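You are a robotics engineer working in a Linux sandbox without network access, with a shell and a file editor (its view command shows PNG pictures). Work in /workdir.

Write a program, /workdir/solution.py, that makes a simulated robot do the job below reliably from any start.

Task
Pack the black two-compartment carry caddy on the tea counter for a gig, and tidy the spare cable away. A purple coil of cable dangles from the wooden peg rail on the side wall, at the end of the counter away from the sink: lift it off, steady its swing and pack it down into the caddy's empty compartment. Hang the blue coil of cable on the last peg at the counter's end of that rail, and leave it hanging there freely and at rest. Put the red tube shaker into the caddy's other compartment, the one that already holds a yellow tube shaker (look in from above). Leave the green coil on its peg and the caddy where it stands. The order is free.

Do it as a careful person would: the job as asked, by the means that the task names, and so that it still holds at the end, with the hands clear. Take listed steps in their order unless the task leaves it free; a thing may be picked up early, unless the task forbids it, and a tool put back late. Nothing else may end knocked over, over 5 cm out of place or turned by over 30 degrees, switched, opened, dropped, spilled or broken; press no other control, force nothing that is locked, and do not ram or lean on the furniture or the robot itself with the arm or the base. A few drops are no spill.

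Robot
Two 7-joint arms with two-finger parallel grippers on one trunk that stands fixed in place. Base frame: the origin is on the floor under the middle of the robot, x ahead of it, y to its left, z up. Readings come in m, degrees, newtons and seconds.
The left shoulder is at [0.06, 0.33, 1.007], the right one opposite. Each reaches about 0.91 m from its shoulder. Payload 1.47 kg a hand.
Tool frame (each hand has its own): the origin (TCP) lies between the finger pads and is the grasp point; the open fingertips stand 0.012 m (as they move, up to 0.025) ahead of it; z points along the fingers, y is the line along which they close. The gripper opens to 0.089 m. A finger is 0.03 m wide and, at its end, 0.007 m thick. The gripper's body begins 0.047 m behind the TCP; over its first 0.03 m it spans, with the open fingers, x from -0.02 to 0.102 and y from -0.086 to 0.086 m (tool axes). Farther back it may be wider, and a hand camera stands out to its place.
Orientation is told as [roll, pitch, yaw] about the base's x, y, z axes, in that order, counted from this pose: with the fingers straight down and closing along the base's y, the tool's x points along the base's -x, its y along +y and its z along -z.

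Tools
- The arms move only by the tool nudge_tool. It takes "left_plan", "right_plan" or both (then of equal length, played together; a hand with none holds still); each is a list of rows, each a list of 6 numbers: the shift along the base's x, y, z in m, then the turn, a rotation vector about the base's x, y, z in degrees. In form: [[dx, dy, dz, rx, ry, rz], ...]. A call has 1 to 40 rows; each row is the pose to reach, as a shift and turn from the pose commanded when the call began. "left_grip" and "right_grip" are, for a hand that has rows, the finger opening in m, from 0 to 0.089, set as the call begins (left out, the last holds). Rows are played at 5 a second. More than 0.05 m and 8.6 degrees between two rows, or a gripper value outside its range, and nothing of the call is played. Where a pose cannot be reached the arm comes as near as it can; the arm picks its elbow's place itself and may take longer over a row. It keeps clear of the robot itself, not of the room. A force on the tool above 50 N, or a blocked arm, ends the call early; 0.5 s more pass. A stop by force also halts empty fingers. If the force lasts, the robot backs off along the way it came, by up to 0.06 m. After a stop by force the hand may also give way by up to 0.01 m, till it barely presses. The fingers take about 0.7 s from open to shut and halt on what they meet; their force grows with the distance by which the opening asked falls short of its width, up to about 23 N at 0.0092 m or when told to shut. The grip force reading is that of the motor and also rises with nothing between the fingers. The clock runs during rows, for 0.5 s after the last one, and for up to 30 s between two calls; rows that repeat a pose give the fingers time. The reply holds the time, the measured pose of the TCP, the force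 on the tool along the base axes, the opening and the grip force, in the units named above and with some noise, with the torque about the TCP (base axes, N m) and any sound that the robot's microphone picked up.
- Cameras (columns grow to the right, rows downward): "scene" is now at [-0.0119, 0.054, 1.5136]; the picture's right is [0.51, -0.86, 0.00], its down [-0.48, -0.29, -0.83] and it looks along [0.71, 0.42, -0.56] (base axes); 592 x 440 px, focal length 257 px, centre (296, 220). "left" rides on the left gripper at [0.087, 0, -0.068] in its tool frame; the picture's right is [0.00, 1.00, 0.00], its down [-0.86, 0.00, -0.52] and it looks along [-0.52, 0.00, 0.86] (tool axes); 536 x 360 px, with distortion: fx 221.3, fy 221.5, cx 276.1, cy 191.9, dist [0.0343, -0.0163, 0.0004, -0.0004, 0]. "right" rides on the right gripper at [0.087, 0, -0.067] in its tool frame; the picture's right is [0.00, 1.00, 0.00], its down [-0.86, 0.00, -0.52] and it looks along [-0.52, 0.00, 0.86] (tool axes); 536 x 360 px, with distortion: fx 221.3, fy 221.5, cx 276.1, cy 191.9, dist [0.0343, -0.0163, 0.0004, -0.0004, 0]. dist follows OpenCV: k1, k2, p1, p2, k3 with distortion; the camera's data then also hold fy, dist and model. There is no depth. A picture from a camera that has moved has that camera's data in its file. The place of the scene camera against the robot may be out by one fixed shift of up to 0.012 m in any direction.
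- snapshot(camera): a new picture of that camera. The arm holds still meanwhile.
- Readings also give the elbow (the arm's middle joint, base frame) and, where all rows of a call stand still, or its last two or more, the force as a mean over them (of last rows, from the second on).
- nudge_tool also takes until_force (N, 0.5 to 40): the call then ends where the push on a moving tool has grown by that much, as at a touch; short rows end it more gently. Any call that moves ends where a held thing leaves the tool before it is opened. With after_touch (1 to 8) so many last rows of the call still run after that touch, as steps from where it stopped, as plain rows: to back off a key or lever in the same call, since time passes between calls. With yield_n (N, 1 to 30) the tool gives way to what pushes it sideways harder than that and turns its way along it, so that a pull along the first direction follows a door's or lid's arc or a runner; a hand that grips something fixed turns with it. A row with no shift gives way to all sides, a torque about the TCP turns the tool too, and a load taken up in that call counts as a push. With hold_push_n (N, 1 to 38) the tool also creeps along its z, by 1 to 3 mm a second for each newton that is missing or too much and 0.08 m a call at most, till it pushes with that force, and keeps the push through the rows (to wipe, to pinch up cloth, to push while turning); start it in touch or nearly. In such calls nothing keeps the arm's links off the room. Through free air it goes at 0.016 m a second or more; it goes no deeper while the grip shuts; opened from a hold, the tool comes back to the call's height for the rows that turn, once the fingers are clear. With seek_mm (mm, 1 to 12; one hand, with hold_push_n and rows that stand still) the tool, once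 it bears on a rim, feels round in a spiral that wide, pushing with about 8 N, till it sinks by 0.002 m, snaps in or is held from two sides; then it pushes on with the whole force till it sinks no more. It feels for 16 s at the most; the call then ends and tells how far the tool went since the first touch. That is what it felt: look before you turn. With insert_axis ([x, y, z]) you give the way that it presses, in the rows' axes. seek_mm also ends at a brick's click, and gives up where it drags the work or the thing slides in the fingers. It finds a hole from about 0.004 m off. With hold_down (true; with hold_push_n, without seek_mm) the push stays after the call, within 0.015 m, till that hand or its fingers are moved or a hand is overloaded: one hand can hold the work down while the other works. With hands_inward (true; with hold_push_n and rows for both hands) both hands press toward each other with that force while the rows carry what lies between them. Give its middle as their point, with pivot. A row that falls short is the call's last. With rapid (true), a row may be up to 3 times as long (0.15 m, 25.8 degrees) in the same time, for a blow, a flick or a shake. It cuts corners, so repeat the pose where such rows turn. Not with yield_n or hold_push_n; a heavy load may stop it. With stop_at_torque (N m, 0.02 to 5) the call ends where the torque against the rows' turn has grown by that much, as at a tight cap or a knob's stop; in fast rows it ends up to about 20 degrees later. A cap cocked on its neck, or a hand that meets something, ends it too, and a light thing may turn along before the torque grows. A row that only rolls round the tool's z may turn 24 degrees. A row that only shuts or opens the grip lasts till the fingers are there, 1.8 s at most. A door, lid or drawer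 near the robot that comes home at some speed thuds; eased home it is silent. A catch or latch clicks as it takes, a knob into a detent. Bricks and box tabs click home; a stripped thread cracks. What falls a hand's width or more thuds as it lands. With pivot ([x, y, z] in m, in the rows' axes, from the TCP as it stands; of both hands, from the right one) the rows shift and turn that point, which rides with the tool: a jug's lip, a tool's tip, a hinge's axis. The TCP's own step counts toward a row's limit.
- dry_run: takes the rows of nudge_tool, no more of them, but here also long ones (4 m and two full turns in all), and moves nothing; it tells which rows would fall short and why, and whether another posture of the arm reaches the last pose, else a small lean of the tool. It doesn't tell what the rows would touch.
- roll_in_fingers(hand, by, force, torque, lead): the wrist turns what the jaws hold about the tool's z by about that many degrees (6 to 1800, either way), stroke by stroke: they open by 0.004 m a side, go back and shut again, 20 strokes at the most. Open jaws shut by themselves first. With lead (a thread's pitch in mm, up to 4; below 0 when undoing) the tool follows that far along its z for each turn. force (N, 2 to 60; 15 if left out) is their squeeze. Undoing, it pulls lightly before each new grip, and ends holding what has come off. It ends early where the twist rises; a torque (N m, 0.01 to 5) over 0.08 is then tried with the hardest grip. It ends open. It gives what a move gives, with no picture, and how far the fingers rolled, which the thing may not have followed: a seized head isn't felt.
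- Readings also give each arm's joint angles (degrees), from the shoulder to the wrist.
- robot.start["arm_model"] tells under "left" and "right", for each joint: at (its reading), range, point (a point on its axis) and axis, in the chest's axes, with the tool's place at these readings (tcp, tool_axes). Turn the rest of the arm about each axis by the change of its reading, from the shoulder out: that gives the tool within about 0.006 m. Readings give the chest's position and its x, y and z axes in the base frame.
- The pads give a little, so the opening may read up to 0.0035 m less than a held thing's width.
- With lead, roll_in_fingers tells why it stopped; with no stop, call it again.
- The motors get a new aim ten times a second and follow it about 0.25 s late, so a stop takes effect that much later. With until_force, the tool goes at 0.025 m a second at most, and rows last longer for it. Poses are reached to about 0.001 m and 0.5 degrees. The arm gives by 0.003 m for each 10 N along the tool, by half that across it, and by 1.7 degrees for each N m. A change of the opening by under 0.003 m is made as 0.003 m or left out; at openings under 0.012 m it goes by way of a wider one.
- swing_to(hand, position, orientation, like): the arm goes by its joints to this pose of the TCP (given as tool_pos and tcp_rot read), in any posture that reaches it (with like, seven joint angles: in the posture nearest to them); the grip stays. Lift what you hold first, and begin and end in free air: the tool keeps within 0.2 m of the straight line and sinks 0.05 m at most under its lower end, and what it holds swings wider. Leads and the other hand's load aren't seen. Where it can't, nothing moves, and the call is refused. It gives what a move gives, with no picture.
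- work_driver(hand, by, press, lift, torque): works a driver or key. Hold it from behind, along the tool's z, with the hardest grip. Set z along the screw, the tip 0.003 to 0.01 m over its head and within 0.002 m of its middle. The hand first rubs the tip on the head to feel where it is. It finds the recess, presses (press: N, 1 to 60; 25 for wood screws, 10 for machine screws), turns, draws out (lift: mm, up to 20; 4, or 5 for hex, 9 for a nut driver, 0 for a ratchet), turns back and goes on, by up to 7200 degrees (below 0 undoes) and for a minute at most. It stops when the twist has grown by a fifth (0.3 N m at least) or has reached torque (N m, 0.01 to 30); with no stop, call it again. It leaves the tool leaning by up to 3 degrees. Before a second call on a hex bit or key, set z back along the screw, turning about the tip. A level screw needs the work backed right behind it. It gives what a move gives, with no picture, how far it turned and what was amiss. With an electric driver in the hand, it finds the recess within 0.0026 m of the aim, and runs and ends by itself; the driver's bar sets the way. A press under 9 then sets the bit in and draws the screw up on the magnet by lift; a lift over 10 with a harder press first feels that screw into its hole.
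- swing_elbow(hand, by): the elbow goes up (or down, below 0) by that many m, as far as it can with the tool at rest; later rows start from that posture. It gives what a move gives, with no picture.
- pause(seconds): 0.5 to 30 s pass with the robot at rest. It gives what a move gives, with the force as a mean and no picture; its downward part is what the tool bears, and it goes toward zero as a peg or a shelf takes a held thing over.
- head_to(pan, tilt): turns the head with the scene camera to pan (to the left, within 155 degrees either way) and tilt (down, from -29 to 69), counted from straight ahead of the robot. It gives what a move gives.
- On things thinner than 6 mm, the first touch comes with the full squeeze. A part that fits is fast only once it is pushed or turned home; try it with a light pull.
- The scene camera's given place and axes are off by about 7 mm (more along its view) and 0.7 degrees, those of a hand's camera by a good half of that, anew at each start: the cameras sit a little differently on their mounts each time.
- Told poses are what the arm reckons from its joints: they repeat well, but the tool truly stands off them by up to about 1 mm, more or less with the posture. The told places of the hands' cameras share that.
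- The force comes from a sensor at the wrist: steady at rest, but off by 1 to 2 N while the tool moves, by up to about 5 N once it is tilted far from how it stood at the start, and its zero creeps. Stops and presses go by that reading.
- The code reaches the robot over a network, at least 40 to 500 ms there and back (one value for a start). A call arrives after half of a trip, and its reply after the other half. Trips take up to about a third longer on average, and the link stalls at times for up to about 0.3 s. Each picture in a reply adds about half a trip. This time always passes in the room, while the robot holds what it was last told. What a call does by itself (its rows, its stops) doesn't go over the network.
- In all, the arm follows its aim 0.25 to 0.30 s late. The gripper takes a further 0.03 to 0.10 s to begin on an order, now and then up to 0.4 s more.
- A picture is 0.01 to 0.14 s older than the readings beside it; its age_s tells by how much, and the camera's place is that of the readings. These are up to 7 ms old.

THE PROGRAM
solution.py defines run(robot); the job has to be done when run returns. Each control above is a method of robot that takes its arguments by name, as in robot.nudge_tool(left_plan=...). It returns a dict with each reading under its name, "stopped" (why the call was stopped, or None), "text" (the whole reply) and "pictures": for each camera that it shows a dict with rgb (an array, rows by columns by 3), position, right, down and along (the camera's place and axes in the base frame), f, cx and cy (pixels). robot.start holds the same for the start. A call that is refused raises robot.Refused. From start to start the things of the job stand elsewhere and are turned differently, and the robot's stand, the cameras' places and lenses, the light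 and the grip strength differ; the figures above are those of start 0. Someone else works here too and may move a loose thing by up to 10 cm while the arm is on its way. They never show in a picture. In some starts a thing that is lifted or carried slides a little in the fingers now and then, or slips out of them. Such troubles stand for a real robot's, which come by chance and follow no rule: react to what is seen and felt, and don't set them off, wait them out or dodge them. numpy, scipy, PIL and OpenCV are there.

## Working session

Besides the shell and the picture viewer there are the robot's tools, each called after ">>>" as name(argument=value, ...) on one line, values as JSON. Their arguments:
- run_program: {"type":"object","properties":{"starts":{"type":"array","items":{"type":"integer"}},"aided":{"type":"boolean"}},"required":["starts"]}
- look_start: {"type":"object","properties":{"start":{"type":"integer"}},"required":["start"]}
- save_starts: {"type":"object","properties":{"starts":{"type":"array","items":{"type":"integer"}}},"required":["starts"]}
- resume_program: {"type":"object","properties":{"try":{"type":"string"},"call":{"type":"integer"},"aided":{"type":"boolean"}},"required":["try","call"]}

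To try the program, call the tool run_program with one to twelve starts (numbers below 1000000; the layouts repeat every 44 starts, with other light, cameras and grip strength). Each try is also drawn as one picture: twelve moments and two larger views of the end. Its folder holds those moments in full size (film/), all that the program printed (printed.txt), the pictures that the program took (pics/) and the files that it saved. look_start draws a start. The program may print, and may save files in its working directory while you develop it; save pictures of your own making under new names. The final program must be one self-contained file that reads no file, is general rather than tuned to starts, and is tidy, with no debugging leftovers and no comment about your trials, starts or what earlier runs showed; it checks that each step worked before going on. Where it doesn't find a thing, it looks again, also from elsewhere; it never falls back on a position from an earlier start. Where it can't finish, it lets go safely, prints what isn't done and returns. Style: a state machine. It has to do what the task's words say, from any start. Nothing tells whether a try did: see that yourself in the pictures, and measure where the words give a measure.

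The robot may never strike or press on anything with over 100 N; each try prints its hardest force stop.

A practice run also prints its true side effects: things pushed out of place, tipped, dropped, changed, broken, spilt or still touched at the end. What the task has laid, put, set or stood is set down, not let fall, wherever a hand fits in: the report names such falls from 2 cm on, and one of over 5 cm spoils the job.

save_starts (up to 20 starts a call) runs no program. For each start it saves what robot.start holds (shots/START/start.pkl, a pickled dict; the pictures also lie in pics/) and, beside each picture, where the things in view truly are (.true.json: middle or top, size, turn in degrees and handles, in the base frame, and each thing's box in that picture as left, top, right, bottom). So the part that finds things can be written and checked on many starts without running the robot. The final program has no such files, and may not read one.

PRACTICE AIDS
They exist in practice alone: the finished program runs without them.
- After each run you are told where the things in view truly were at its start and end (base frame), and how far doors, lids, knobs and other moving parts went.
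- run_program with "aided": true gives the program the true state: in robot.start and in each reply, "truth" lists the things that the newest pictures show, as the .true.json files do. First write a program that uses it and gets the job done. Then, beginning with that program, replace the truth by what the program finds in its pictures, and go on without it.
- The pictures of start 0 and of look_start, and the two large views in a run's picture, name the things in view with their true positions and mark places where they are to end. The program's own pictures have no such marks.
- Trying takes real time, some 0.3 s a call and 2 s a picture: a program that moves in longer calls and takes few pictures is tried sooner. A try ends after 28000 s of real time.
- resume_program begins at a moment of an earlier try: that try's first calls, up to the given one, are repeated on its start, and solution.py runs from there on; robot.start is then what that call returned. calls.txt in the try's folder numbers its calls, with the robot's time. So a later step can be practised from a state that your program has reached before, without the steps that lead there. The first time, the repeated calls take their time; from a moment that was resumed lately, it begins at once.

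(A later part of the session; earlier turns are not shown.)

```bash
cd /workdir; ls; wc -l dev/p*.py; cat dev/build.sh; cat dev/p3_world.py
```

```text
dev
mont.py
pics
reach.py
runs
shots
solution.py
start0
tab.py
  177 dev/p1_kin.py
  341 dev/p2_plan.py
  256 dev/p3_world.py
  369 dev/p4_see.py
  101 dev/p5_body.py
  155 dev/p6_scene.py
  417 dev/p7_job.py
 1816 total
cd /workdir/dev; cat p1_kin.py p2_plan.py p3_world.py p4_see.py p5_body.py p6_scene.py p7_job.py > lib.py
if [ "$1" = final ]; then cp lib.py ../solution.py; else cat lib.py logw.py dbg.py > ../solution.py; fi


# ------------------------------------------------------ shapes of the things

# The room's frame lies on the floor under the last peg: x towards the counter's back, y towards the side wall.
COUNTER_TOP, COUNTER_THICK, COUNTER_FRONT, COUNTER_Y = 0.91, 0.038, 0.108, (-1.9, 0.059)
SINK_X, SINK_Y = (0.198, 0.7), (-1.334, -0.8)
BACK_WALL, SIDE_WALL, TILES_TOP = 0.74, 0.074, 1.315
RAIL_FACE, RAIL_X, RAIL_Z = 0.055, (-0.588, 0.128), (1.3, 1.425)
PEG_PITCH, PEG_RADIUS = 0.23, 0.01
PEG_ROOT, PEG_TIP = np.array([0, RAIL_FACE, 1.365]), np.array([0, -0.048, 1.383])
HUNG_HEIGHT = 1.3          # of the middle of a coil on a peg
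SHELF_FRONT, SHELF_LOW = 0.55, 1.395

COILS = ("purple", "blue")
COIL_RADIUS, COIL_HALF_WIDTH, COIL_HALF_THICK = 0.086, 0.009, 0.011
COIL_MIDDLE = 0.083         # radius of the strands' middle line, without the plugs
SHAKER_RADIUS, SHAKER_HALF, SHAKER_CAP = 0.0235, 0.06, 0.003

# The caddy's frame lies on the counter under its middle: y along the divider, x towards the yellow shaker.
CADDY_RIM, CADDY_FOOT = np.array([0.13, 0.18]), np.array([0.114, 0.164])
CADDY_HEIGHT, CADDY_FLOOR, CADDY_CORNER = 0.118, 0.004, 0.03
DIVIDER_HEIGHT, DIVIDER_FLAT = 0.21, 0.11

# The coffee machine's frame lies on the counter under its middle, and the kettle's under its axis.
KETTLE_PROFILE = ((0.072, 0.025), (0.062, 0.195))
MACHINE_BLOCKS = np.array([[[-0.07, -0.068, 0], [0.165, 0.068, 0.132]], [[-0.151, -0.068, 0.132], [0.165, 0.068, 0.225]]])


def machine_boxes(machine):
    """Body, head, drip tray, spout and pod lever."""
    return ([box(machine, *corners, 0.012) for corners in MACHINE_BLOCKS]
            + [box(machine, [-0.165, -0.062, 0], [0, 0.062, 0.045], 0.01), box(machine, [-0.135, -0.025, 0.1], [0, 0.025, 0.14]),
               box(machine, [-0.14, -0.07, 0.215], [0, 0.07, 0.245], 0.02)])


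def kettle_boxes(kettle):
    """Base, lower and upper body, handle and spout, and the switch."""
    return ([box(kettle, [-r, -r, 0], [r, r, top], r) for r, top in ((0.09, 0.025), (0.079, 0.1), (0.072, 0.235))]
            + [box(kettle, [-0.016, -0.142, 0.03], [0.016, 0.09, 0.21]), box(kettle, [-0.11, -0.065, 0], [-0.06, -0.03, 0.048])])


def furniture(room, counter):
    """The walls, the shelves and what stands by the sink, the rail with the green coil; and the counter, if asked."""
    boxes = [box(room, [-2, SIDE_WALL, 0], [1, 0.3, 2.5]),
             box(room, [BACK_WALL, -2.5, 0], [1, 0.3, 2.5]),
             box(room, [COUNTER_FRONT - 0.02, COUNTER_Y[0], 0], [BACK_WALL, SIDE_WALL, COUNTER_TOP - 0.06]),
             box(room, [SHELF_FRONT, COUNTER_Y[0], SHELF_LOW - 0.02], [BACK_WALL, SIDE_WALL, 2.2]),
             box(room, [0.53, COUNTER_Y[0], COUNTER_TOP], [BACK_WALL, SIDE_WALL, COUNTER_TOP + 0.12]),
             box(room, [0.35, COUNTER_Y[0], COUNTER_TOP], [BACK_WALL, -0.9, COUNTER_TOP + 0.4]),
             box(room, [0.28, SIDE_WALL - 0.025, 1.41], [0.55, SIDE_WALL, 1.8]),
             box(room, [RAIL_X[0], RAIL_FACE, RAIL_Z[0]], [RAIL_X[1], SIDE_WALL, RAIL_Z[1]]),
             box(room @ pose([-2 * PEG_PITCH, 0, 0]), [-0.105, 0.02, 1.19], [0.105, SIDE_WALL, 1.41])]
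    for k in range(3):
        place = room @ pose(PEG_ROOT - k * PEG_PITCH * X, frame(PEG_TIP - PEG_ROOT, X))
        boxes.append(box(place, [-PEG_RADIUS, -PEG_RADIUS, 0], [PEG_RADIUS, PEG_RADIUS, 0.103], PEG_RADIUS))
    return boxes + [box(room, [COUNTER_FRONT, COUNTER_Y[0], 0], [BACK_WALL, SIDE_WALL, COUNTER_TOP])] * counter


def trunk(chest):
    return [box(chest, [-0.18, -0.47, -0.33], [0.19, 0.47, -0.265]),
            box(chest, [-0.125, -0.035, -0.3], [-0.055, 0.035, 0.5], 0.035),
            box(chest, [-0.17, -0.1, 0.42], [0.03, 0.1, 0.6], 0.1)]


def caddy_boxes(caddy):
    boxes = [box(caddy, [-0.004, -CADDY_RIM[1], 0], [0.004, CADDY_RIM[1], CADDY_HEIGHT]),
             box(caddy, [-0.005, -DIVIDER_FLAT, 0], [0.005, DIVIDER_FLAT, DIVIDER_HEIGHT])]
    for s in (1, -1):
        for out, along, k in ((s * X, Y, 0), (s * Y, X, 1)):
            rise = (CADDY_RIM[k] - CADDY_FOOT[k]) * out + CADDY_HEIGHT * Z
            wall = caddy @ pose((CADDY_FOOT[k] - 0.003) * out, frame(rise, along))
            half = CADDY_RIM[1 - k] - 0.008
            boxes.append(box(wall, [-half, -0.003, 0], [half, 0.003, np.linalg.norm(rise)]))
        slope = s * (DIVIDER_FLAT - CADDY_RIM[1]) * Y + (DIVIDER_HEIGHT - CADDY_HEIGHT) * Z
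        edge = caddy @ pose(s * CADDY_RIM[1] * Y + CADDY_HEIGHT * Z, frame(slope, s * X))
        boxes.append(box(edge, [-0.005, -0.06, 0], [0.005, 0, np.linalg.norm(slope)]))
    return boxes


def shaker_boxes(shaker):
    size = np.array([SHAKER_RADIUS, SHAKER_RADIUS, SHAKER_HALF])
    return [box(shaker, -size, size, SHAKER_RADIUS)]


def thing_balls(name, place):
    if name in COILS:
        return np.column_stack([apply(place, turn(Z, np.arange(0, 360, 15)) @ (COIL_RADIUS * X)), np.full(24, 0.014)])
    return np.column_stack([apply(place, np.outer(np.linspace(-1, 1, 5) * (SHAKER_HALF - 0.018), Z)), np.full(5, SHAKER_RADIUS)])


def leaning(foot, top, along):
    """A coil that stands in the caddy's empty compartment, its foot and its top so far from the divider."""
    up = np.array([foot - top, 0, np.sqrt((2 * COIL_RADIUS) ** 2 - (foot - top) ** 2)])
    return pose(np.array([-foot, along, CADDY_FLOOR + COIL_HALF_THICK]) + up / 2, frame(np.cross(Y, up), up))


# ------------------------------------------------------- grasps and landings

# A grasp is the tool's pose in the frame of a thing. Coils and shakers are round, so any spin about their z will do.
COIL_OPENING, SHAKER_OPENING = 0.052, 0.068
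COIL_RELEASE, SHAKER_RELEASE = 0.044, 0.056
SPINS = np.arange(0.0, 360.0, 15.0)
FACES = (np.eye(4), pose(rotation=turn(X, 180)))


def coil_grasp(tilt, flip, lead):
    """One finger inside the coil and one outside; the tips pass its middle plane by lead."""
    z = turn(X, -tilt) @ Z
    corner = fingertip(0.024) * z[2] + 0.015 * abs(z[1])
    return pose(COIL_RADIUS * X + (lead - corner) * Z, frame(z, flip * np.cross(X, z)))


def shaker_grasp(tilt, flip, depth, short):
    """The fingers on both sides of the shaker, so far under its top, and so far short of its axis."""
    z = turn(Y, -tilt) @ -Z
    return pose((SHAKER_HALF - depth) * Z - short * z, frame(z, flip * np.cross(Y, z)))


def spun(things, grasp, angles=SPINS):
    spins = np.array([pose(rotation=r) @ grasp for r in turn(Z, angles)])
    return (np.reshape(things, (-1, 1, 4, 4)) @ spins).reshape(-1, 4, 4)


def moved(tools, by=(0, 0, 0), back=0.0):
    out = tools.copy()
    out[:, :3, 3] += np.asarray(by) - back * tools[:, :3, 2]
    return out


def tightness(gap, least, wanted=0.02):
    """What a free distance costs: nothing from wanted on, and endlessly much under the least."""
    return np.where(gap > least, 2.5 * (1 - np.clip(gap / wanted, 0, 1)) ** 2, np.inf)


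def unhooking(planner, room, coil, grasp):
    """Ways to take a hanging coil: in along the fingers, up off the peg, and out past its tip."""
    tools, out = spun(coil, grasp), -room[:3, 1]
    clear = (apply(room, PEG_TIP) - coil[:3, 3]) @ out + 0.05
    ways = np.stack([moved(tools, back=0.09), tools, moved(tools, 0.03 * Z + 0.012 * out),
                     moved(tools, 0.055 * Z + clear * out)], axis=1)
    gap = planner.gaps(ways, hand_balls(COIL_OPENING, tips=False))
    tips = planner.gaps(ways[:, :2], hand_balls(COIL_OPENING))
    height = (tools[:, 2, 3] - coil[2, 3]) / COIL_RADIUS
    costs = tightness(gap, 0.006) + tightness(tips, 0, 0.012) + 0.5 * np.maximum(-height - 0.3, 0)
    return Choices([(ways, np.where(height < 0.8, costs, np.inf))], 1)


def lifting(planner, name, thing, grasp):
    """Ways to take a thing up from where it stands or lies; the counter's top isn't among the obstacles.

    A hand that comes at a slant to a lying shaker stays a little higher, so that its lower finger clears the counter.
    """
    coil = name in COILS
    tools = spun([thing @ face for face in FACES], grasp, SPINS if coil else np.arange(0, 360, 7.5))
    hand, load = hand_balls(COIL_OPENING if coil else SHAKER_OPENING), thing_balls(name, np.linalg.inv(grasp))
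    sunk = np.maximum(COUNTER_TOP - 0.001 - (carried(tools, hand)[:, :, 2] - hand[:, 3]).min(axis=1), 0)
    spare = 0.001 if coil else 0.012 - np.linalg.norm(grasp[:2, 3])
    use = (sunk < spare) & (tools[:, 2, 2] < 0.2)
    tools, sunk = moved(tools[use], np.outer(sunk[use], Z)), sunk[use]
    level, along, parts = tools[:, :3, 2] * [1, 1, 0], planner.obstacles.gap_along, []
    for start, end in ((moved(tools, 0.015 * Z, back=0.08), moved(tools, 0.07 * Z - 0.03 * level)),
                       (moved(tools, 0.06 * Z, back=0.04), moved(tools, 0.07 * Z - 0.03 * level)),
                       (moved(tools, 0.1 * Z), moved(tools, 0.14 * Z - 0.03 * level)),
                       (moved(tools, 0.012 * Z, back=0.1), moved(tools, 0.025 * Z, back=0.1))):
        ways = np.stack([start, moved(tools, back=0.035), tools, moved(tools, 0.015 * Z), end], axis=1)
        gap = planner.gaps(ways, hand)
        ways, costs, gap = ways[gap > 0], 60 * sunk[gap > 0] + 0.05 * len(parts), gap[gap > 0]
        gap = np.minimum(gap, along(ways[:, :1], hand) - HAND_ROOM + 0.002)
        free = along(ways[:, 3:], load) - np.minimum(along(ways[:, 2:3], load), 0.015)
        parts.append((ways, costs + tightness(gap, 0.003, 0.025) + tightness(free + 0.02, 0.012)))
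    return Choices(parts, 2, 60)


def hanging(planner, room, grasp):
    """Ways to hang a held coil: over the peg's tip, down onto the peg, and back along the fingers."""
    seat = PEG_ROOT + 0.33 * (PEG_TIP - PEG_ROOT)
    coil = room @ pose([*seat[:2], HUNG_HEIGHT], frame(Y, Z))
    tools, out = spun(coil, grasp), -room[:3, 1]
    ways = np.stack([moved(tools, 0.055 * Z + 0.12 * out), moved(tools, 0.03 * Z), tools, moved(tools, back=0.09)], axis=1)
    height = (tools[:, 2, 3] - coil[2, 3]) / COIL_RADIUS
    costs = tightness(planner.gaps(ways, hand_balls(COIL_OPENING)), 0.006) + 0.5 * np.maximum(-height, 0)
    return Choices([(ways, np.where(height < 0.8, costs, np.inf))], 2)


def packing(planner, caddy, grasp):
    """Ways to stand a held coil in the empty compartment, best leaning towards the divider as it will rest."""
    parts = []
    for foot, top, cost in ((0.083, 0.04, 0.0), (0.078, 0.055, 0.2), (0.04, 0.075, 0.8), (0.034, 0.115, 1.0),
                            (0.048, 0.125, 1.1), (0.062, 0.134, 1.3)):
        for along in (0.0, 0.035, -0.035):
            coil = caddy @ leaning(foot, top, along)
            tools = spun([coil @ face for face in FACES], grasp)
            tools = tools[tools[:, 2, 3] > coil[2, 3] + 0.01]
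            ways = np.stack([moved(tools, 0.15 * Z), moved(tools, 0.03 * Z), tools, moved(tools, 0.01 * Z, back=0.08)], axis=1)
            low = 1 - (tools[:, 2, 3] - coil[2, 3]) / COIL_RADIUS
            parts.append((ways, cost + 4 * abs(along) + 0.5 * low + tightness(planner.gaps(ways, hand_balls(COIL_RELEASE)), 0.005)))
    return Choices(parts, 2)


def stowing(planner, places, costs, grasp):
    """Ways to stand a held shaker at one of the places in the caddy.

    An upright hand doesn't reach far when it is high, so the shaker may come in leaning towards the shoulder.
    """
    hand, load = hand_balls(SHAKER_RELEASE), thing_balls("red", np.linalg.inv(grasp))
    tools, costs = spun(places, grasp), np.repeat(costs, len(SPINS))
    low = np.stack([moved(tools, 0.03 * Z), tools], axis=1)
    first = Choices([(np.arange(len(tools)), costs + tightness(planner.gaps(low, hand), 0.004))], most=40).ways
    tools, costs, parts = tools[first], costs[first], []
    middles = (tools @ np.linalg.inv(grasp))[:, :3, 3]
    axes = np.cross(Z, unit((planner.arm.shoulder - middles) * [1, 1, 0]))
    for lean, swing in ((0, 0), (12, 0), (22, 0), (18, 40), (18, -40)):
        above = []
        for rise, share in ((COUNTER_TOP + CADDY_HEIGHT + SHAKER_HALF + 0.028 - middles[:, 2], 1), (np.full(len(tools), 0.08), 0.4)):
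            tilt = Rotation.from_rotvec(share * lean * axes @ turn(Z, swing), degrees=True).as_matrix().reshape(-1, 3, 3)
            above.append(np.array([pose(middle + up * Z, r) @ pose(-middle) @ tool
                                   for middle, up, r, tool in zip(middles, rise, tilt, tools)]).reshape(-1, 4, 4))
        way_in = [*above, moved(tools, 0.03 * Z)]
        ways = np.stack([*way_in, tools, *way_in[::-1]], axis=1)
        gap = np.minimum(planner.gaps(ways[:, :4], hand), planner.gaps(ways[:, :3], load) + 0.005)
        parts.append((ways, costs + 0.008 * lean + tightness(gap, 0.004)))
    return Choices(parts, 3)


def setting(planner, name, places, costs, grasp):
    """Ways to set a held thing down at one of the places on the counter."""
    hand = hand_balls(COIL_RELEASE if name in COILS else SHAKER_RELEASE)
    tools, costs = spun([place @ face for place in places for face in FACES], grasp), np.repeat(costs, len(FACES) * len(SPINS))
    clear = (carried(tools, hand)[:, :, 2] - hand[:, 3]).min(axis=1) > COUNTER_TOP - 0.006
    ways = np.stack([moved(tools, 0.07 * Z), moved(tools, 0.025 * Z), tools, moved(tools, 0.055 * Z, back=0.03)], axis=1)
    use = clear & (tools[:, 2, 2] < 0.2)
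    return Choices([(ways[use], costs[use] + tightness(planner.gaps(ways[use], hand), 0.005))], 2)


def vantages(planner, camera, target, towards, across, distance):
    """Poses from which a hand's camera sees the target from about the given direction and distance."""
    random, count = np.random.default_rng(3), 400
    directions = unit(unit(towards) + random.normal(0, 0.25, (count, 3)))
    distances = distance * random.uniform(0.85, 1.2, count)
    rolls = random.choice([0, 180], count) + random.normal(0, 25, count)
    tools = np.array([pose(target + d * far, frame(-d, across) @ turn(Z, roll) @ turn(X, -10)) @ np.linalg.inv(camera)
                      for d, far, roll in zip(directions, distances, rolls)])[:, None]
    costs = 8 * (1 - directions @ unit(towards)) + np.abs(distances / distance - 1) + np.sin(np.radians(rolls)) ** 2
    return Choices([(tools, costs + tightness(planner.gaps(tools, hand_balls(MAX_OPENING)), 0.03, 0.05))])


def parkings(planner, zone):
    """Poses for an idle hand: near its own shoulder, in free air, and far from where the work is."""
    random, count = np.random.default_rng(4), 300
    places = planner.arm.shoulder + random.uniform([0.1, -0.25, 0.05], [0.4, 0.25, 0.35], (count, 3))
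    spins = Rotation.from_rotvec(random.normal(0, [15, 25, 30], (count, 3)), degrees=True).as_matrix()
    tools = np.array([pose(place, spin @ TOOL_DOWN) for place, spin in zip(places, spins)])[:, None]
    hand = hand_balls(MAX_OPENING)
    away = zone.gap(carried(tools[:, 0], hand), hand[:, 3], 0.2)
    return Choices([(tools, tightness(planner.gaps(tools, hand), 0.03, 0.05) + tightness(away, -1, 0.2))])
```

```bash
cd /workdir; cat dev/p7_job.py
```

```text
# ------------------------------------------------------- the state machine

GOALS = {"purple": "the purple coil isn't packed in the caddy's empty compartment",
         "blue": "the blue coil doesn't hang on the last peg",
         "red": "the red shaker isn't in the yellow shaker's compartment"}
WIDTHS = {"purple": (0.012, 0.042), "blue": (0.012, 0.042), "red": (0.036, 0.056)}
MOST_TRIES, MOST_TROUBLES = 10, 25

# Outlooks in the room's frame: the point to look at, the direction to look from, and the distance.
OVER_THE_END = ([0.32, -0.14, 0.95], [-0.45, -0.1, 1], 0.4)
BEFORE_THE_RAIL = ([0, 0.04, HUNG_HEIGHT], [-0.1, -1, 0.2], 0.33)
FURTHER_OUTLOOKS = [([0.35, -0.6, 0.95], [-0.4, -0.4, 1], 0.42), ([0.35, -0.2, 0.95], [-0.8, 0.3, 1], 0.36)]


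class Job:
    """Each state is a method that does one step, checks it, and gives the next state."""

    def __init__(self, robot):
        self.body = Body(robot)
        self.scene = None
        self.views = [self.body.view(camera, picture) for camera, picture in robot.start["pictures"].items()]
        self.hand = None            # the hand at work
        self.name = None            # the thing at work
        self.grasp = None           # the tool's pose in that thing's frame
        self.sequel = ()            # postures in which the arm can bring the thing to its place
        self.holding = False
        self.aside = None           # the hand for which the thing is set down within easy reach; None: it goes to its goal
        self.way_in = self.way_out = None
        self.tries = dict.fromkeys(GOALS, 0)
        self.troubles = 0
        self.inspected = False

    def run(self):
        state = self.orient
        while state:
            try:
                state = state()
            except Stuck as trouble:
                print(f"{state.__name__} ({self.name}): {trouble}")
                self.troubles += 1
                state = self.recover if self.troubles < MOST_TROUBLES else self.finish

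    # ---- helpers

    def work_zone(self):
        return Obstacles([box(self.scene.room, [-0.15, -0.7, 0.85], [0.55, SIDE_WALL, 1.55])])

    def in_the_way(self, hand):
        balls = self.body.balls(hand, 0, 0)
        return self.work_zone().gap(balls[None, :, :3], balls[:, 3])[0] < 0

    def obstacles(self, hand, without=None, counter=True, parked=False):
        """What this hand has to keep clear of; with parked, as it will be once the other arm is out of the way."""
        other = HANDS[hand == "left"]
        balls = () if parked and self.in_the_way(other) else self.body.balls(other, 0.02, 0.02)
        return self.scene.obstacles(Obstacles(trunk(self.body.chest), balls), without, counter)

    def planner(self, hand, without=None, counter=True):
        return Planner(self.body.arms[hand], self.obstacles(hand, without, counter, True), hand_balls(COIL_OPENING))

    def employ(self, hand):
        """Makes this hand the one at work, and parks the other if it is in the way."""
        other, self.hand = HANDS[hand == "left"], hand
        if self.in_the_way(other):
            obstacles = self.obstacles(other)
            try:
                self.body.travel(other, parkings(Planner(self.body.arms[other], obstacles, ()), self.work_zone()), obstacles)
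            except Stuck as trouble:
                print(f"parking the {other} arm: {trouble}")

    def look_from(self, target, towards, distance):
        """Views of a place in the room from a hand's camera, if one can get there, and from the head."""
        room, offers = self.scene.room, []
        across = np.cross(towards, X if abs(towards[2]) > 0.7 else Z)
        for hand in HANDS:
            planner = self.planner(hand)
            choices = vantages(planner, self.body.cameras[hand], apply(room, target), room[:3, :3] @ towards,
                               room[:3, :3] @ across, distance)
            offers.append((planner.price(choices) + np.linalg.norm(planner.arm.shoulder - apply(room, [0.2, -0.2, 1.1]))
                           + 0.5 * (self.hand not in (None, hand)), hand, choices))
        price, hand, choices = min(offers, key=lambda offer: offer[0])
        views = []
        if np.isfinite(price):
            self.employ(hand)
            self.body.travel(hand, choices, self.obstacles(hand))
            if self.body.opening(hand) < MAX_OPENING - 0.01:
                self.body.grip(hand, MAX_OPENING)
            views.append(self.body.view(hand))
        self.body.face(apply(room, [0.2, -0.25, 1.1]))
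        return views + [self.body.view("scene")]

    def over_the_caddy(self):
        middle = [0.25, -0.45, 0.97]
        if self.scene.caddy is not None:
            middle = apply(np.linalg.inv(self.scene.room) @ self.scene.caddy, 0.06 * Z)
        return middle, [-0.15, 0, 1], 0.42

    def grasps(self, final):
        """The grasps that may be tried on the thing at work, the better ones first, and what each costs.

        A shaker fits into the caddy only in a steep grasp at its top; the others serve to bring it nearer.
        """
        if self.name in COILS:
            lead = 0.0105 if abs(self.scene.things[self.name][2, 2]) > 0.9 else 0.02
            grasps = [(coil_grasp(tilt, flip, lead), 0.003 * abs(tilt)) for tilt in range(-45, 46, 15) for flip in (1, -1)]
            edge_on = [ramp(-(grasp @ self.body.cameras["left"])[2, 3], 0.06, 0.01) for grasp, _ in grasps]
            grasps = [(grasp, cost + 0.5 * share) for (grasp, cost), share in zip(grasps, edge_on)]
        else:
            tilts, holds = (0, 10, 20, 30, 45), [(0.018, 0, 0), (0.005, 0, 0.4)]
            if not final:
                tilts += (55, 65, 75, 88)
                holds += [(0.035, 0, 0.1), (0.06, 0, 0.3), (0.02, 0.01, 0.5), (0.008, 0.01, 0.7)]
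            grasps = [(shaker_grasp(tilt, flip, depth, short), 0.004 * tilt + cost)
                      for tilt in tilts for flip in (1, -1)[:1 + bool(tilt)] for depth, short, cost in holds
                      if depth * np.cos(np.radians(tilt)) + SHAKER_RADIUS * np.sin(np.radians(tilt)) - short < 0.04]
        return sorted(grasps, key=lambda offer: offer[1])

    def takings(self, hand, grasp):
        thing = self.scene.things[self.name]
        if self.scene.hangs(self.name):
            return unhooking(self.planner(hand, self.name), self.scene.room, thing, grasp)
        return lifting(self.planner(hand, self.name, False), self.name, thing, grasp)

    def landings(self, hand, grasp, aside):
        scene, planner = self.scene, self.planner(hand, self.name, not aside)
        if aside:
            origin = (self.body.tool(hand) if self.holding else scene.things[self.name])[:3, 3]
            places, costs = scene.free_places(self.name, planner.obstacles, origin, self.body.arms[aside].shoulder)
            if len(places) or self.name == "red" or scene.hangs("purple") or scene.hangs("blue"):
                return setting(planner, self.name, places, costs, grasp)
            return hanging(planner, scene.room, grasp)
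        if self.name == "blue":
            return hanging(planner, scene.room, grasp)
        if self.name == "purple":
            return packing(planner, scene.caddy, grasp)
        return stowing(planner, *scene.shaker_places(), grasp)

    def best_offer(self, *jobs, final=True):
        """The cost, the hand and the grasp with which all the jobs (hand and grasp to choices) are best done."""
        best = np.inf, None, None
        for hand in sorted(HANDS, key=lambda hand: hand != self.hand):
            planner = self.planner(hand, self.name)
            for grasp, cost in self.grasps(final):
                cost += 0.5 * (hand != self.hand)
                for job in jobs:
                    cost += planner.price(job(hand, grasp)) if cost + 0.15 < best[0] else np.inf
                if cost < best[0]:
                    best = cost, hand, grasp
        return best

    def has_hold(self):
        return within(self.body.opening(self.hand), WIDTHS[self.name])

    def move(self, target, step=0.02, force=8):
        """A short move near things that must not meet any."""
        stopped = self.body.move(self.hand, target, step, until_force=force)
        if stopped:
            raise Stuck(stopped)

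    def measure_grasp(self):
        """Looks how the thing lies in the fingers; tells whether that differs from what was thought."""
        views = self.scene.prepare([self.body.view(self.hand)])
        tool = self.body.tool(self.hand)
        expected = tool @ np.linalg.inv(self.grasp)
        if self.name in COILS:
            found = trace_coil(views[0], self.name, expected)
        else:
            sighting = refine(views, self.scene.shapes["red"], expected, (0.006, 0, 0.006, 0, 6, 0), about=tool)
            found = sighting.pose if sighting.fit > 0.2 else None
        if found is None:
            print("   in hand: not seen")
            return False
        shift, spin = difference(expected, found)
        print("   in hand", np.round(1000 * shift @ tool[:3, :3]), np.round(spin @ tool[:3, :3]))
        changed = np.linalg.norm(shift) > 0.01 or np.linalg.norm(spin) > 8
        if changed:
            self.grasp = np.linalg.inv(found) @ tool
        return changed

    # ---- states

    def orient(self):
        """Finds the room from where the robot stands, turning the head if the first pictures don't do."""
        room, share = find_room(self.views)
        for pan in (0, 45, -45, 90, -90):
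            if share > 0.5:
                break
            self.body.call("head_to", pan=pan, tilt=30)
            self.views.append(self.body.view("scene"))
            room, share = find_room(self.views)
        if share < 0.4:
            print("the counter and the peg rail weren't found")
            return self.finish
        self.scene = Scene(room)
        return self.survey

    def survey(self):
        """Looks over the counter and into the caddy from above, and from further places while something is missing."""
        scene = self.scene
        views = self.look_from(*OVER_THE_END)
        scene.room = find_room(self.views + views, scene.room)[0]
        scene.find_caddy(scene.prepare(self.views + views))
        outlook = self.over_the_caddy()
        scene.caddy = scene.yellow = None
        views += self.look_from(*outlook)
        for towards in ([-0.3, 0.6, 1], [-0.3, -0.6, 1], [-0.7, 0, 1], None):
            scene.room = find_room(self.views + views, scene.room)[0]
            scene.find_fixtures(views)
            if scene.yellow is not None or towards is None:
                break
            views += self.look_from(self.over_the_caddy()[0], towards, 0.4)
        scene.update(views, GOALS)
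        self.views += views
        return self.choose

    def search(self):
        """Looks for the thing at work from several places."""
        outlooks = [OVER_THE_END, self.over_the_caddy(), *FURTHER_OUTLOOKS]
        if self.name in COILS:
            outlooks.insert(0 if self.name == "purple" else 2, BEFORE_THE_RAIL)
        views = []
        for outlook in outlooks:
            views += self.look_from(*outlook)
            self.scene.update(views, [self.name])
            if self.scene.things[self.name] is not None:
                return self.choose
        print(f"the {self.name} thing wasn't found")
        self.tries[self.name] = MOST_TRIES
        return self.choose

    def choose(self):
        """Takes up the next part of the job that is open and can be done."""
        scene = self.scene
        for name in GOALS:
            blocked = scene.hangs("purple") if name == "blue" else scene.yellow is None
            if not scene.is_done(name) and not blocked and self.tries[name] < MOST_TRIES:
                self.name, self.inspected = name, False
                return self.search if scene.things[name] is None else self.plan
        self.name = None
        return self.finish if self.inspected else self.inspect

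    def plan(self):
        """Chooses a hand and a grasp; a thing that can't well go straight to its goal is first brought nearer."""
        self.tries[self.name] += 1
        to_goal = partial(self.landings, aside=None)
        (cost, hand, grasp), self.aside = self.best_offer(self.takings, to_goal), None
        print("   plan", self.name, hand, round(cost, 2))
        if cost > 2:
            least, placer, _ = self.best_offer(to_goal)
            if least + 1 < cost:
                detour = self.best_offer(self.takings, partial(self.landings, aside=placer), final=False)
                print("   detour", round(least, 2), round(detour[0], 2), detour[1], placer)
                if least + min(detour[0], 1 + 0.3 * detour[0]) + 0.3 * self.tries[self.name] + 0.7 < cost:
                    (cost, hand, grasp), self.aside = detour, placer
        if hand is None:
            print(f"no arm reaches the {self.name} thing with a grasp that is of use")
            self.tries[self.name] += MOST_TRIES // 2 - 1
            if self.tries[self.name] < MOST_TRIES:
                self.scene.things[self.name] = None
            return self.choose
        self.employ(hand)
        postures, _, costs = self.planner(hand, self.name).entries(self.landings(hand, grasp, self.aside), 200)
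        self.grasp, self.sequel = grasp, postures[costs < costs.min(initial=99) + 0.6]
        return self.approach

    def approach(self):
        """Goes in front of the thing and looks again, until it is seen where the way leads."""
        body, hand, scene = self.body, self.hand, self.scene
        body.grip(hand, COIL_OPENING if self.name in COILS else SHAKER_OPENING)
        for _ in range(4):
            before = scene.things[self.name]
            choices = self.takings(hand, self.grasp)
            choices.sequel = self.sequel
            self.way_in, self.way_out = body.travel(hand, choices, self.obstacles(hand))
            scene.update([body.view(hand)], GOALS)
            after = scene.things[self.name]
            if after is None or not alike(before, after):
                print("   approach: moved", after is not None and np.round(1000 * (after - before)[:3, 3]))
                return self.choose
            shift = after[:3, 3] - before[:3, 3]
            print("   approach", np.round(1000 * shift))
            if np.linalg.norm(shift) < 0.004:
                self.way_in, self.way_out = moved(self.way_in, shift), moved(self.way_out, shift)
                return self.take
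        raise Stuck("the thing isn't seen twice in the same place")

    def take(self):
        """Brings the fingers round the thing, shuts them and lifts it clear."""
        body, hand, thing = self.body, self.hand, self.scene.things[self.name]
        try:
            for target in self.way_in[1:]:
                self.move(target, 0.012, 4)
            there = Sighting(self.scene.prepare([body.view(hand)]), self.scene.shapes[self.name], thing)
            print("   there", round(there.fit, 2), round(there.shown, 2))
            if there.fit < -0.3:
                raise Stuck("the thing isn't seen between the fingers")
            body.grip(hand, 0)
            print("   width", body.opening(hand))
            if not self.has_hold():
                raise Stuck(f"the fingers shut to {body.opening(hand):.3f} m")
        except Stuck:
            body.grip(hand, COIL_OPENING if self.name in COILS else SHAKER_OPENING)
            for target in self.way_in[-2::-1]:
                body.move(hand, target, 0.015)
            raise
        self.holding, self.scene.things[self.name] = True, None
        for target in self.way_out:
            self.move(target, 0.012, 15)
        return self.steady

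    def steady(self):
        """Holds still until the load is quiet, and checks that it is in the fingers."""
        for _ in range(5):
            before = self.body.force(self.hand)
            self.body.call("pause", seconds=1.0)
            if np.linalg.norm(self.body.force(self.hand) - before) < 0.6:
                break
        if not self.has_hold():
            raise Stuck("the fingers are empty after the lift")
        self.measure_grasp()
        return self.carry

    def carry(self):
        """Takes the thing above its place, and looks again how it lies in the fingers."""
        for _ in range(4):
            load = thing_balls(self.name, np.linalg.inv(self.grasp))
            self.way_in, self.way_out = self.body.travel(self.hand, self.landings(self.hand, self.grasp, self.aside),
                                                         self.obstacles(self.hand, self.name), load)
            if not self.has_hold():
                raise Stuck("the fingers are empty after the carry")
            if not self.measure_grasp():
                break
        return self.lower

    def lower(self):
        """Brings the thing down until its place bears it, or as far as the hand fits in."""
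        body, hand, seat = self.body, self.hand, self.way_in[-1]
        short = 0
        if self.name == "red" and not self.aside:
            short = (seat @ np.linalg.inv(self.grasp))[2, 3] - (COUNTER_TOP + CADDY_FLOOR + SHAKER_HALF)
        lowest, passed = seat[2, 3] - (0.025 if short < 0.007 else 0), [self.way_in[0]]
        try:
            for target in self.way_in[1:-1]:
                stopped = body.move(hand, target, 0.015, until_force=4)
                if np.linalg.norm(difference(body.tool(hand), target)[0]) > 0.012:
                    raise Stuck(stopped or "the arm falls short of the place")
                passed.append(target)
            last = np.inf
            for _ in range(3):
                here = body.tool(hand)
                touched = body.move(hand, shifted(here, (lowest - here[2, 3]) * Z), 0.005, until_force=3)
                above = body.tool(hand)[2, 3] - seat[2, 3]
                print("   lower", bool(touched), round(above, 4), round(short, 3), body.force(hand))
                if not self.has_hold():
                    raise Stuck("the fingers are empty on the way down")
                if not touched and short < 0.007:
                    raise Stuck("nothing bears the thing where its place was seen")
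                if above < 0.008 or (above < 0.03 and above + short < 0.045 and last - above < 0.003):
                    return self.release
                last = above
            raise Stuck(f"the thing is stopped {above:.3f} m above its place")
        except Stuck:
            for target in passed[::-1]:
                body.move(hand, target, 0.015)
            raise

    def release(self):
        """Lets go, draws back, and looks where the thing has come to rest."""
        body, hand, scene = self.body, self.hand, self.scene
        scene.things[self.name] = body.tool(hand) @ np.linalg.inv(self.grasp)
        offset = body.tool(hand)[:3, 3] - self.way_in[-1, :3, 3]
        body.grip(hand, max(COIL_RELEASE, body.opening(hand) + 0.016) if self.name in COILS else SHAKER_RELEASE)
        self.holding = False
        for target in self.way_out:
            self.move(shifted(target, offset), 0.012)
            offset = 0.5 * offset
        for _ in range(5):
            before = scene.things[self.name]
            body.call("pause", seconds=1.3)
            scene.update([body.view(hand)], [self.name])
            after = scene.things[self.name]
            print("   rest", after is not None and np.round(1000 * (after - before)[:3, 3]), scene.is_done(self.name))
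            if after is None or np.linalg.norm((after - before)[:3, 3]) < 0.003:
                break
        return self.choose

    def recover(self):
        """After trouble: goes on with what is still held, else looks afresh where things are."""
        if self.scene is None or self.hand is None:
            return self.orient if self.scene is None else self.survey
        if self.holding and self.has_hold():
            self.tries[self.name] += 1
            self.aside = self.hand if self.tries[self.name] % 3 == 0 else self.aside
            return self.steady
        self.holding = False
        if self.scene.caddy is None:
            return self.survey
        self.body.call("pause", seconds=2.0)
        self.scene.update([self.body.view(self.hand), self.body.view("scene")], GOALS)
        return self.choose

    def inspect(self):
        """Looks at the result from above the caddy, which also takes the hand clear of everything."""
        self.inspected = True
        self.scene.update(self.look_from(*self.over_the_caddy()), GOALS)
        return self.choose

    def finish(self):
        """Tells what isn't done."""
        missing = [text for name, text in GOALS.items() if self.scene is None or not self.scene.is_done(name)]
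        print("not done: " + "; ".join(missing) if missing else "done")


def run(robot):
    Job(robot).run()
```

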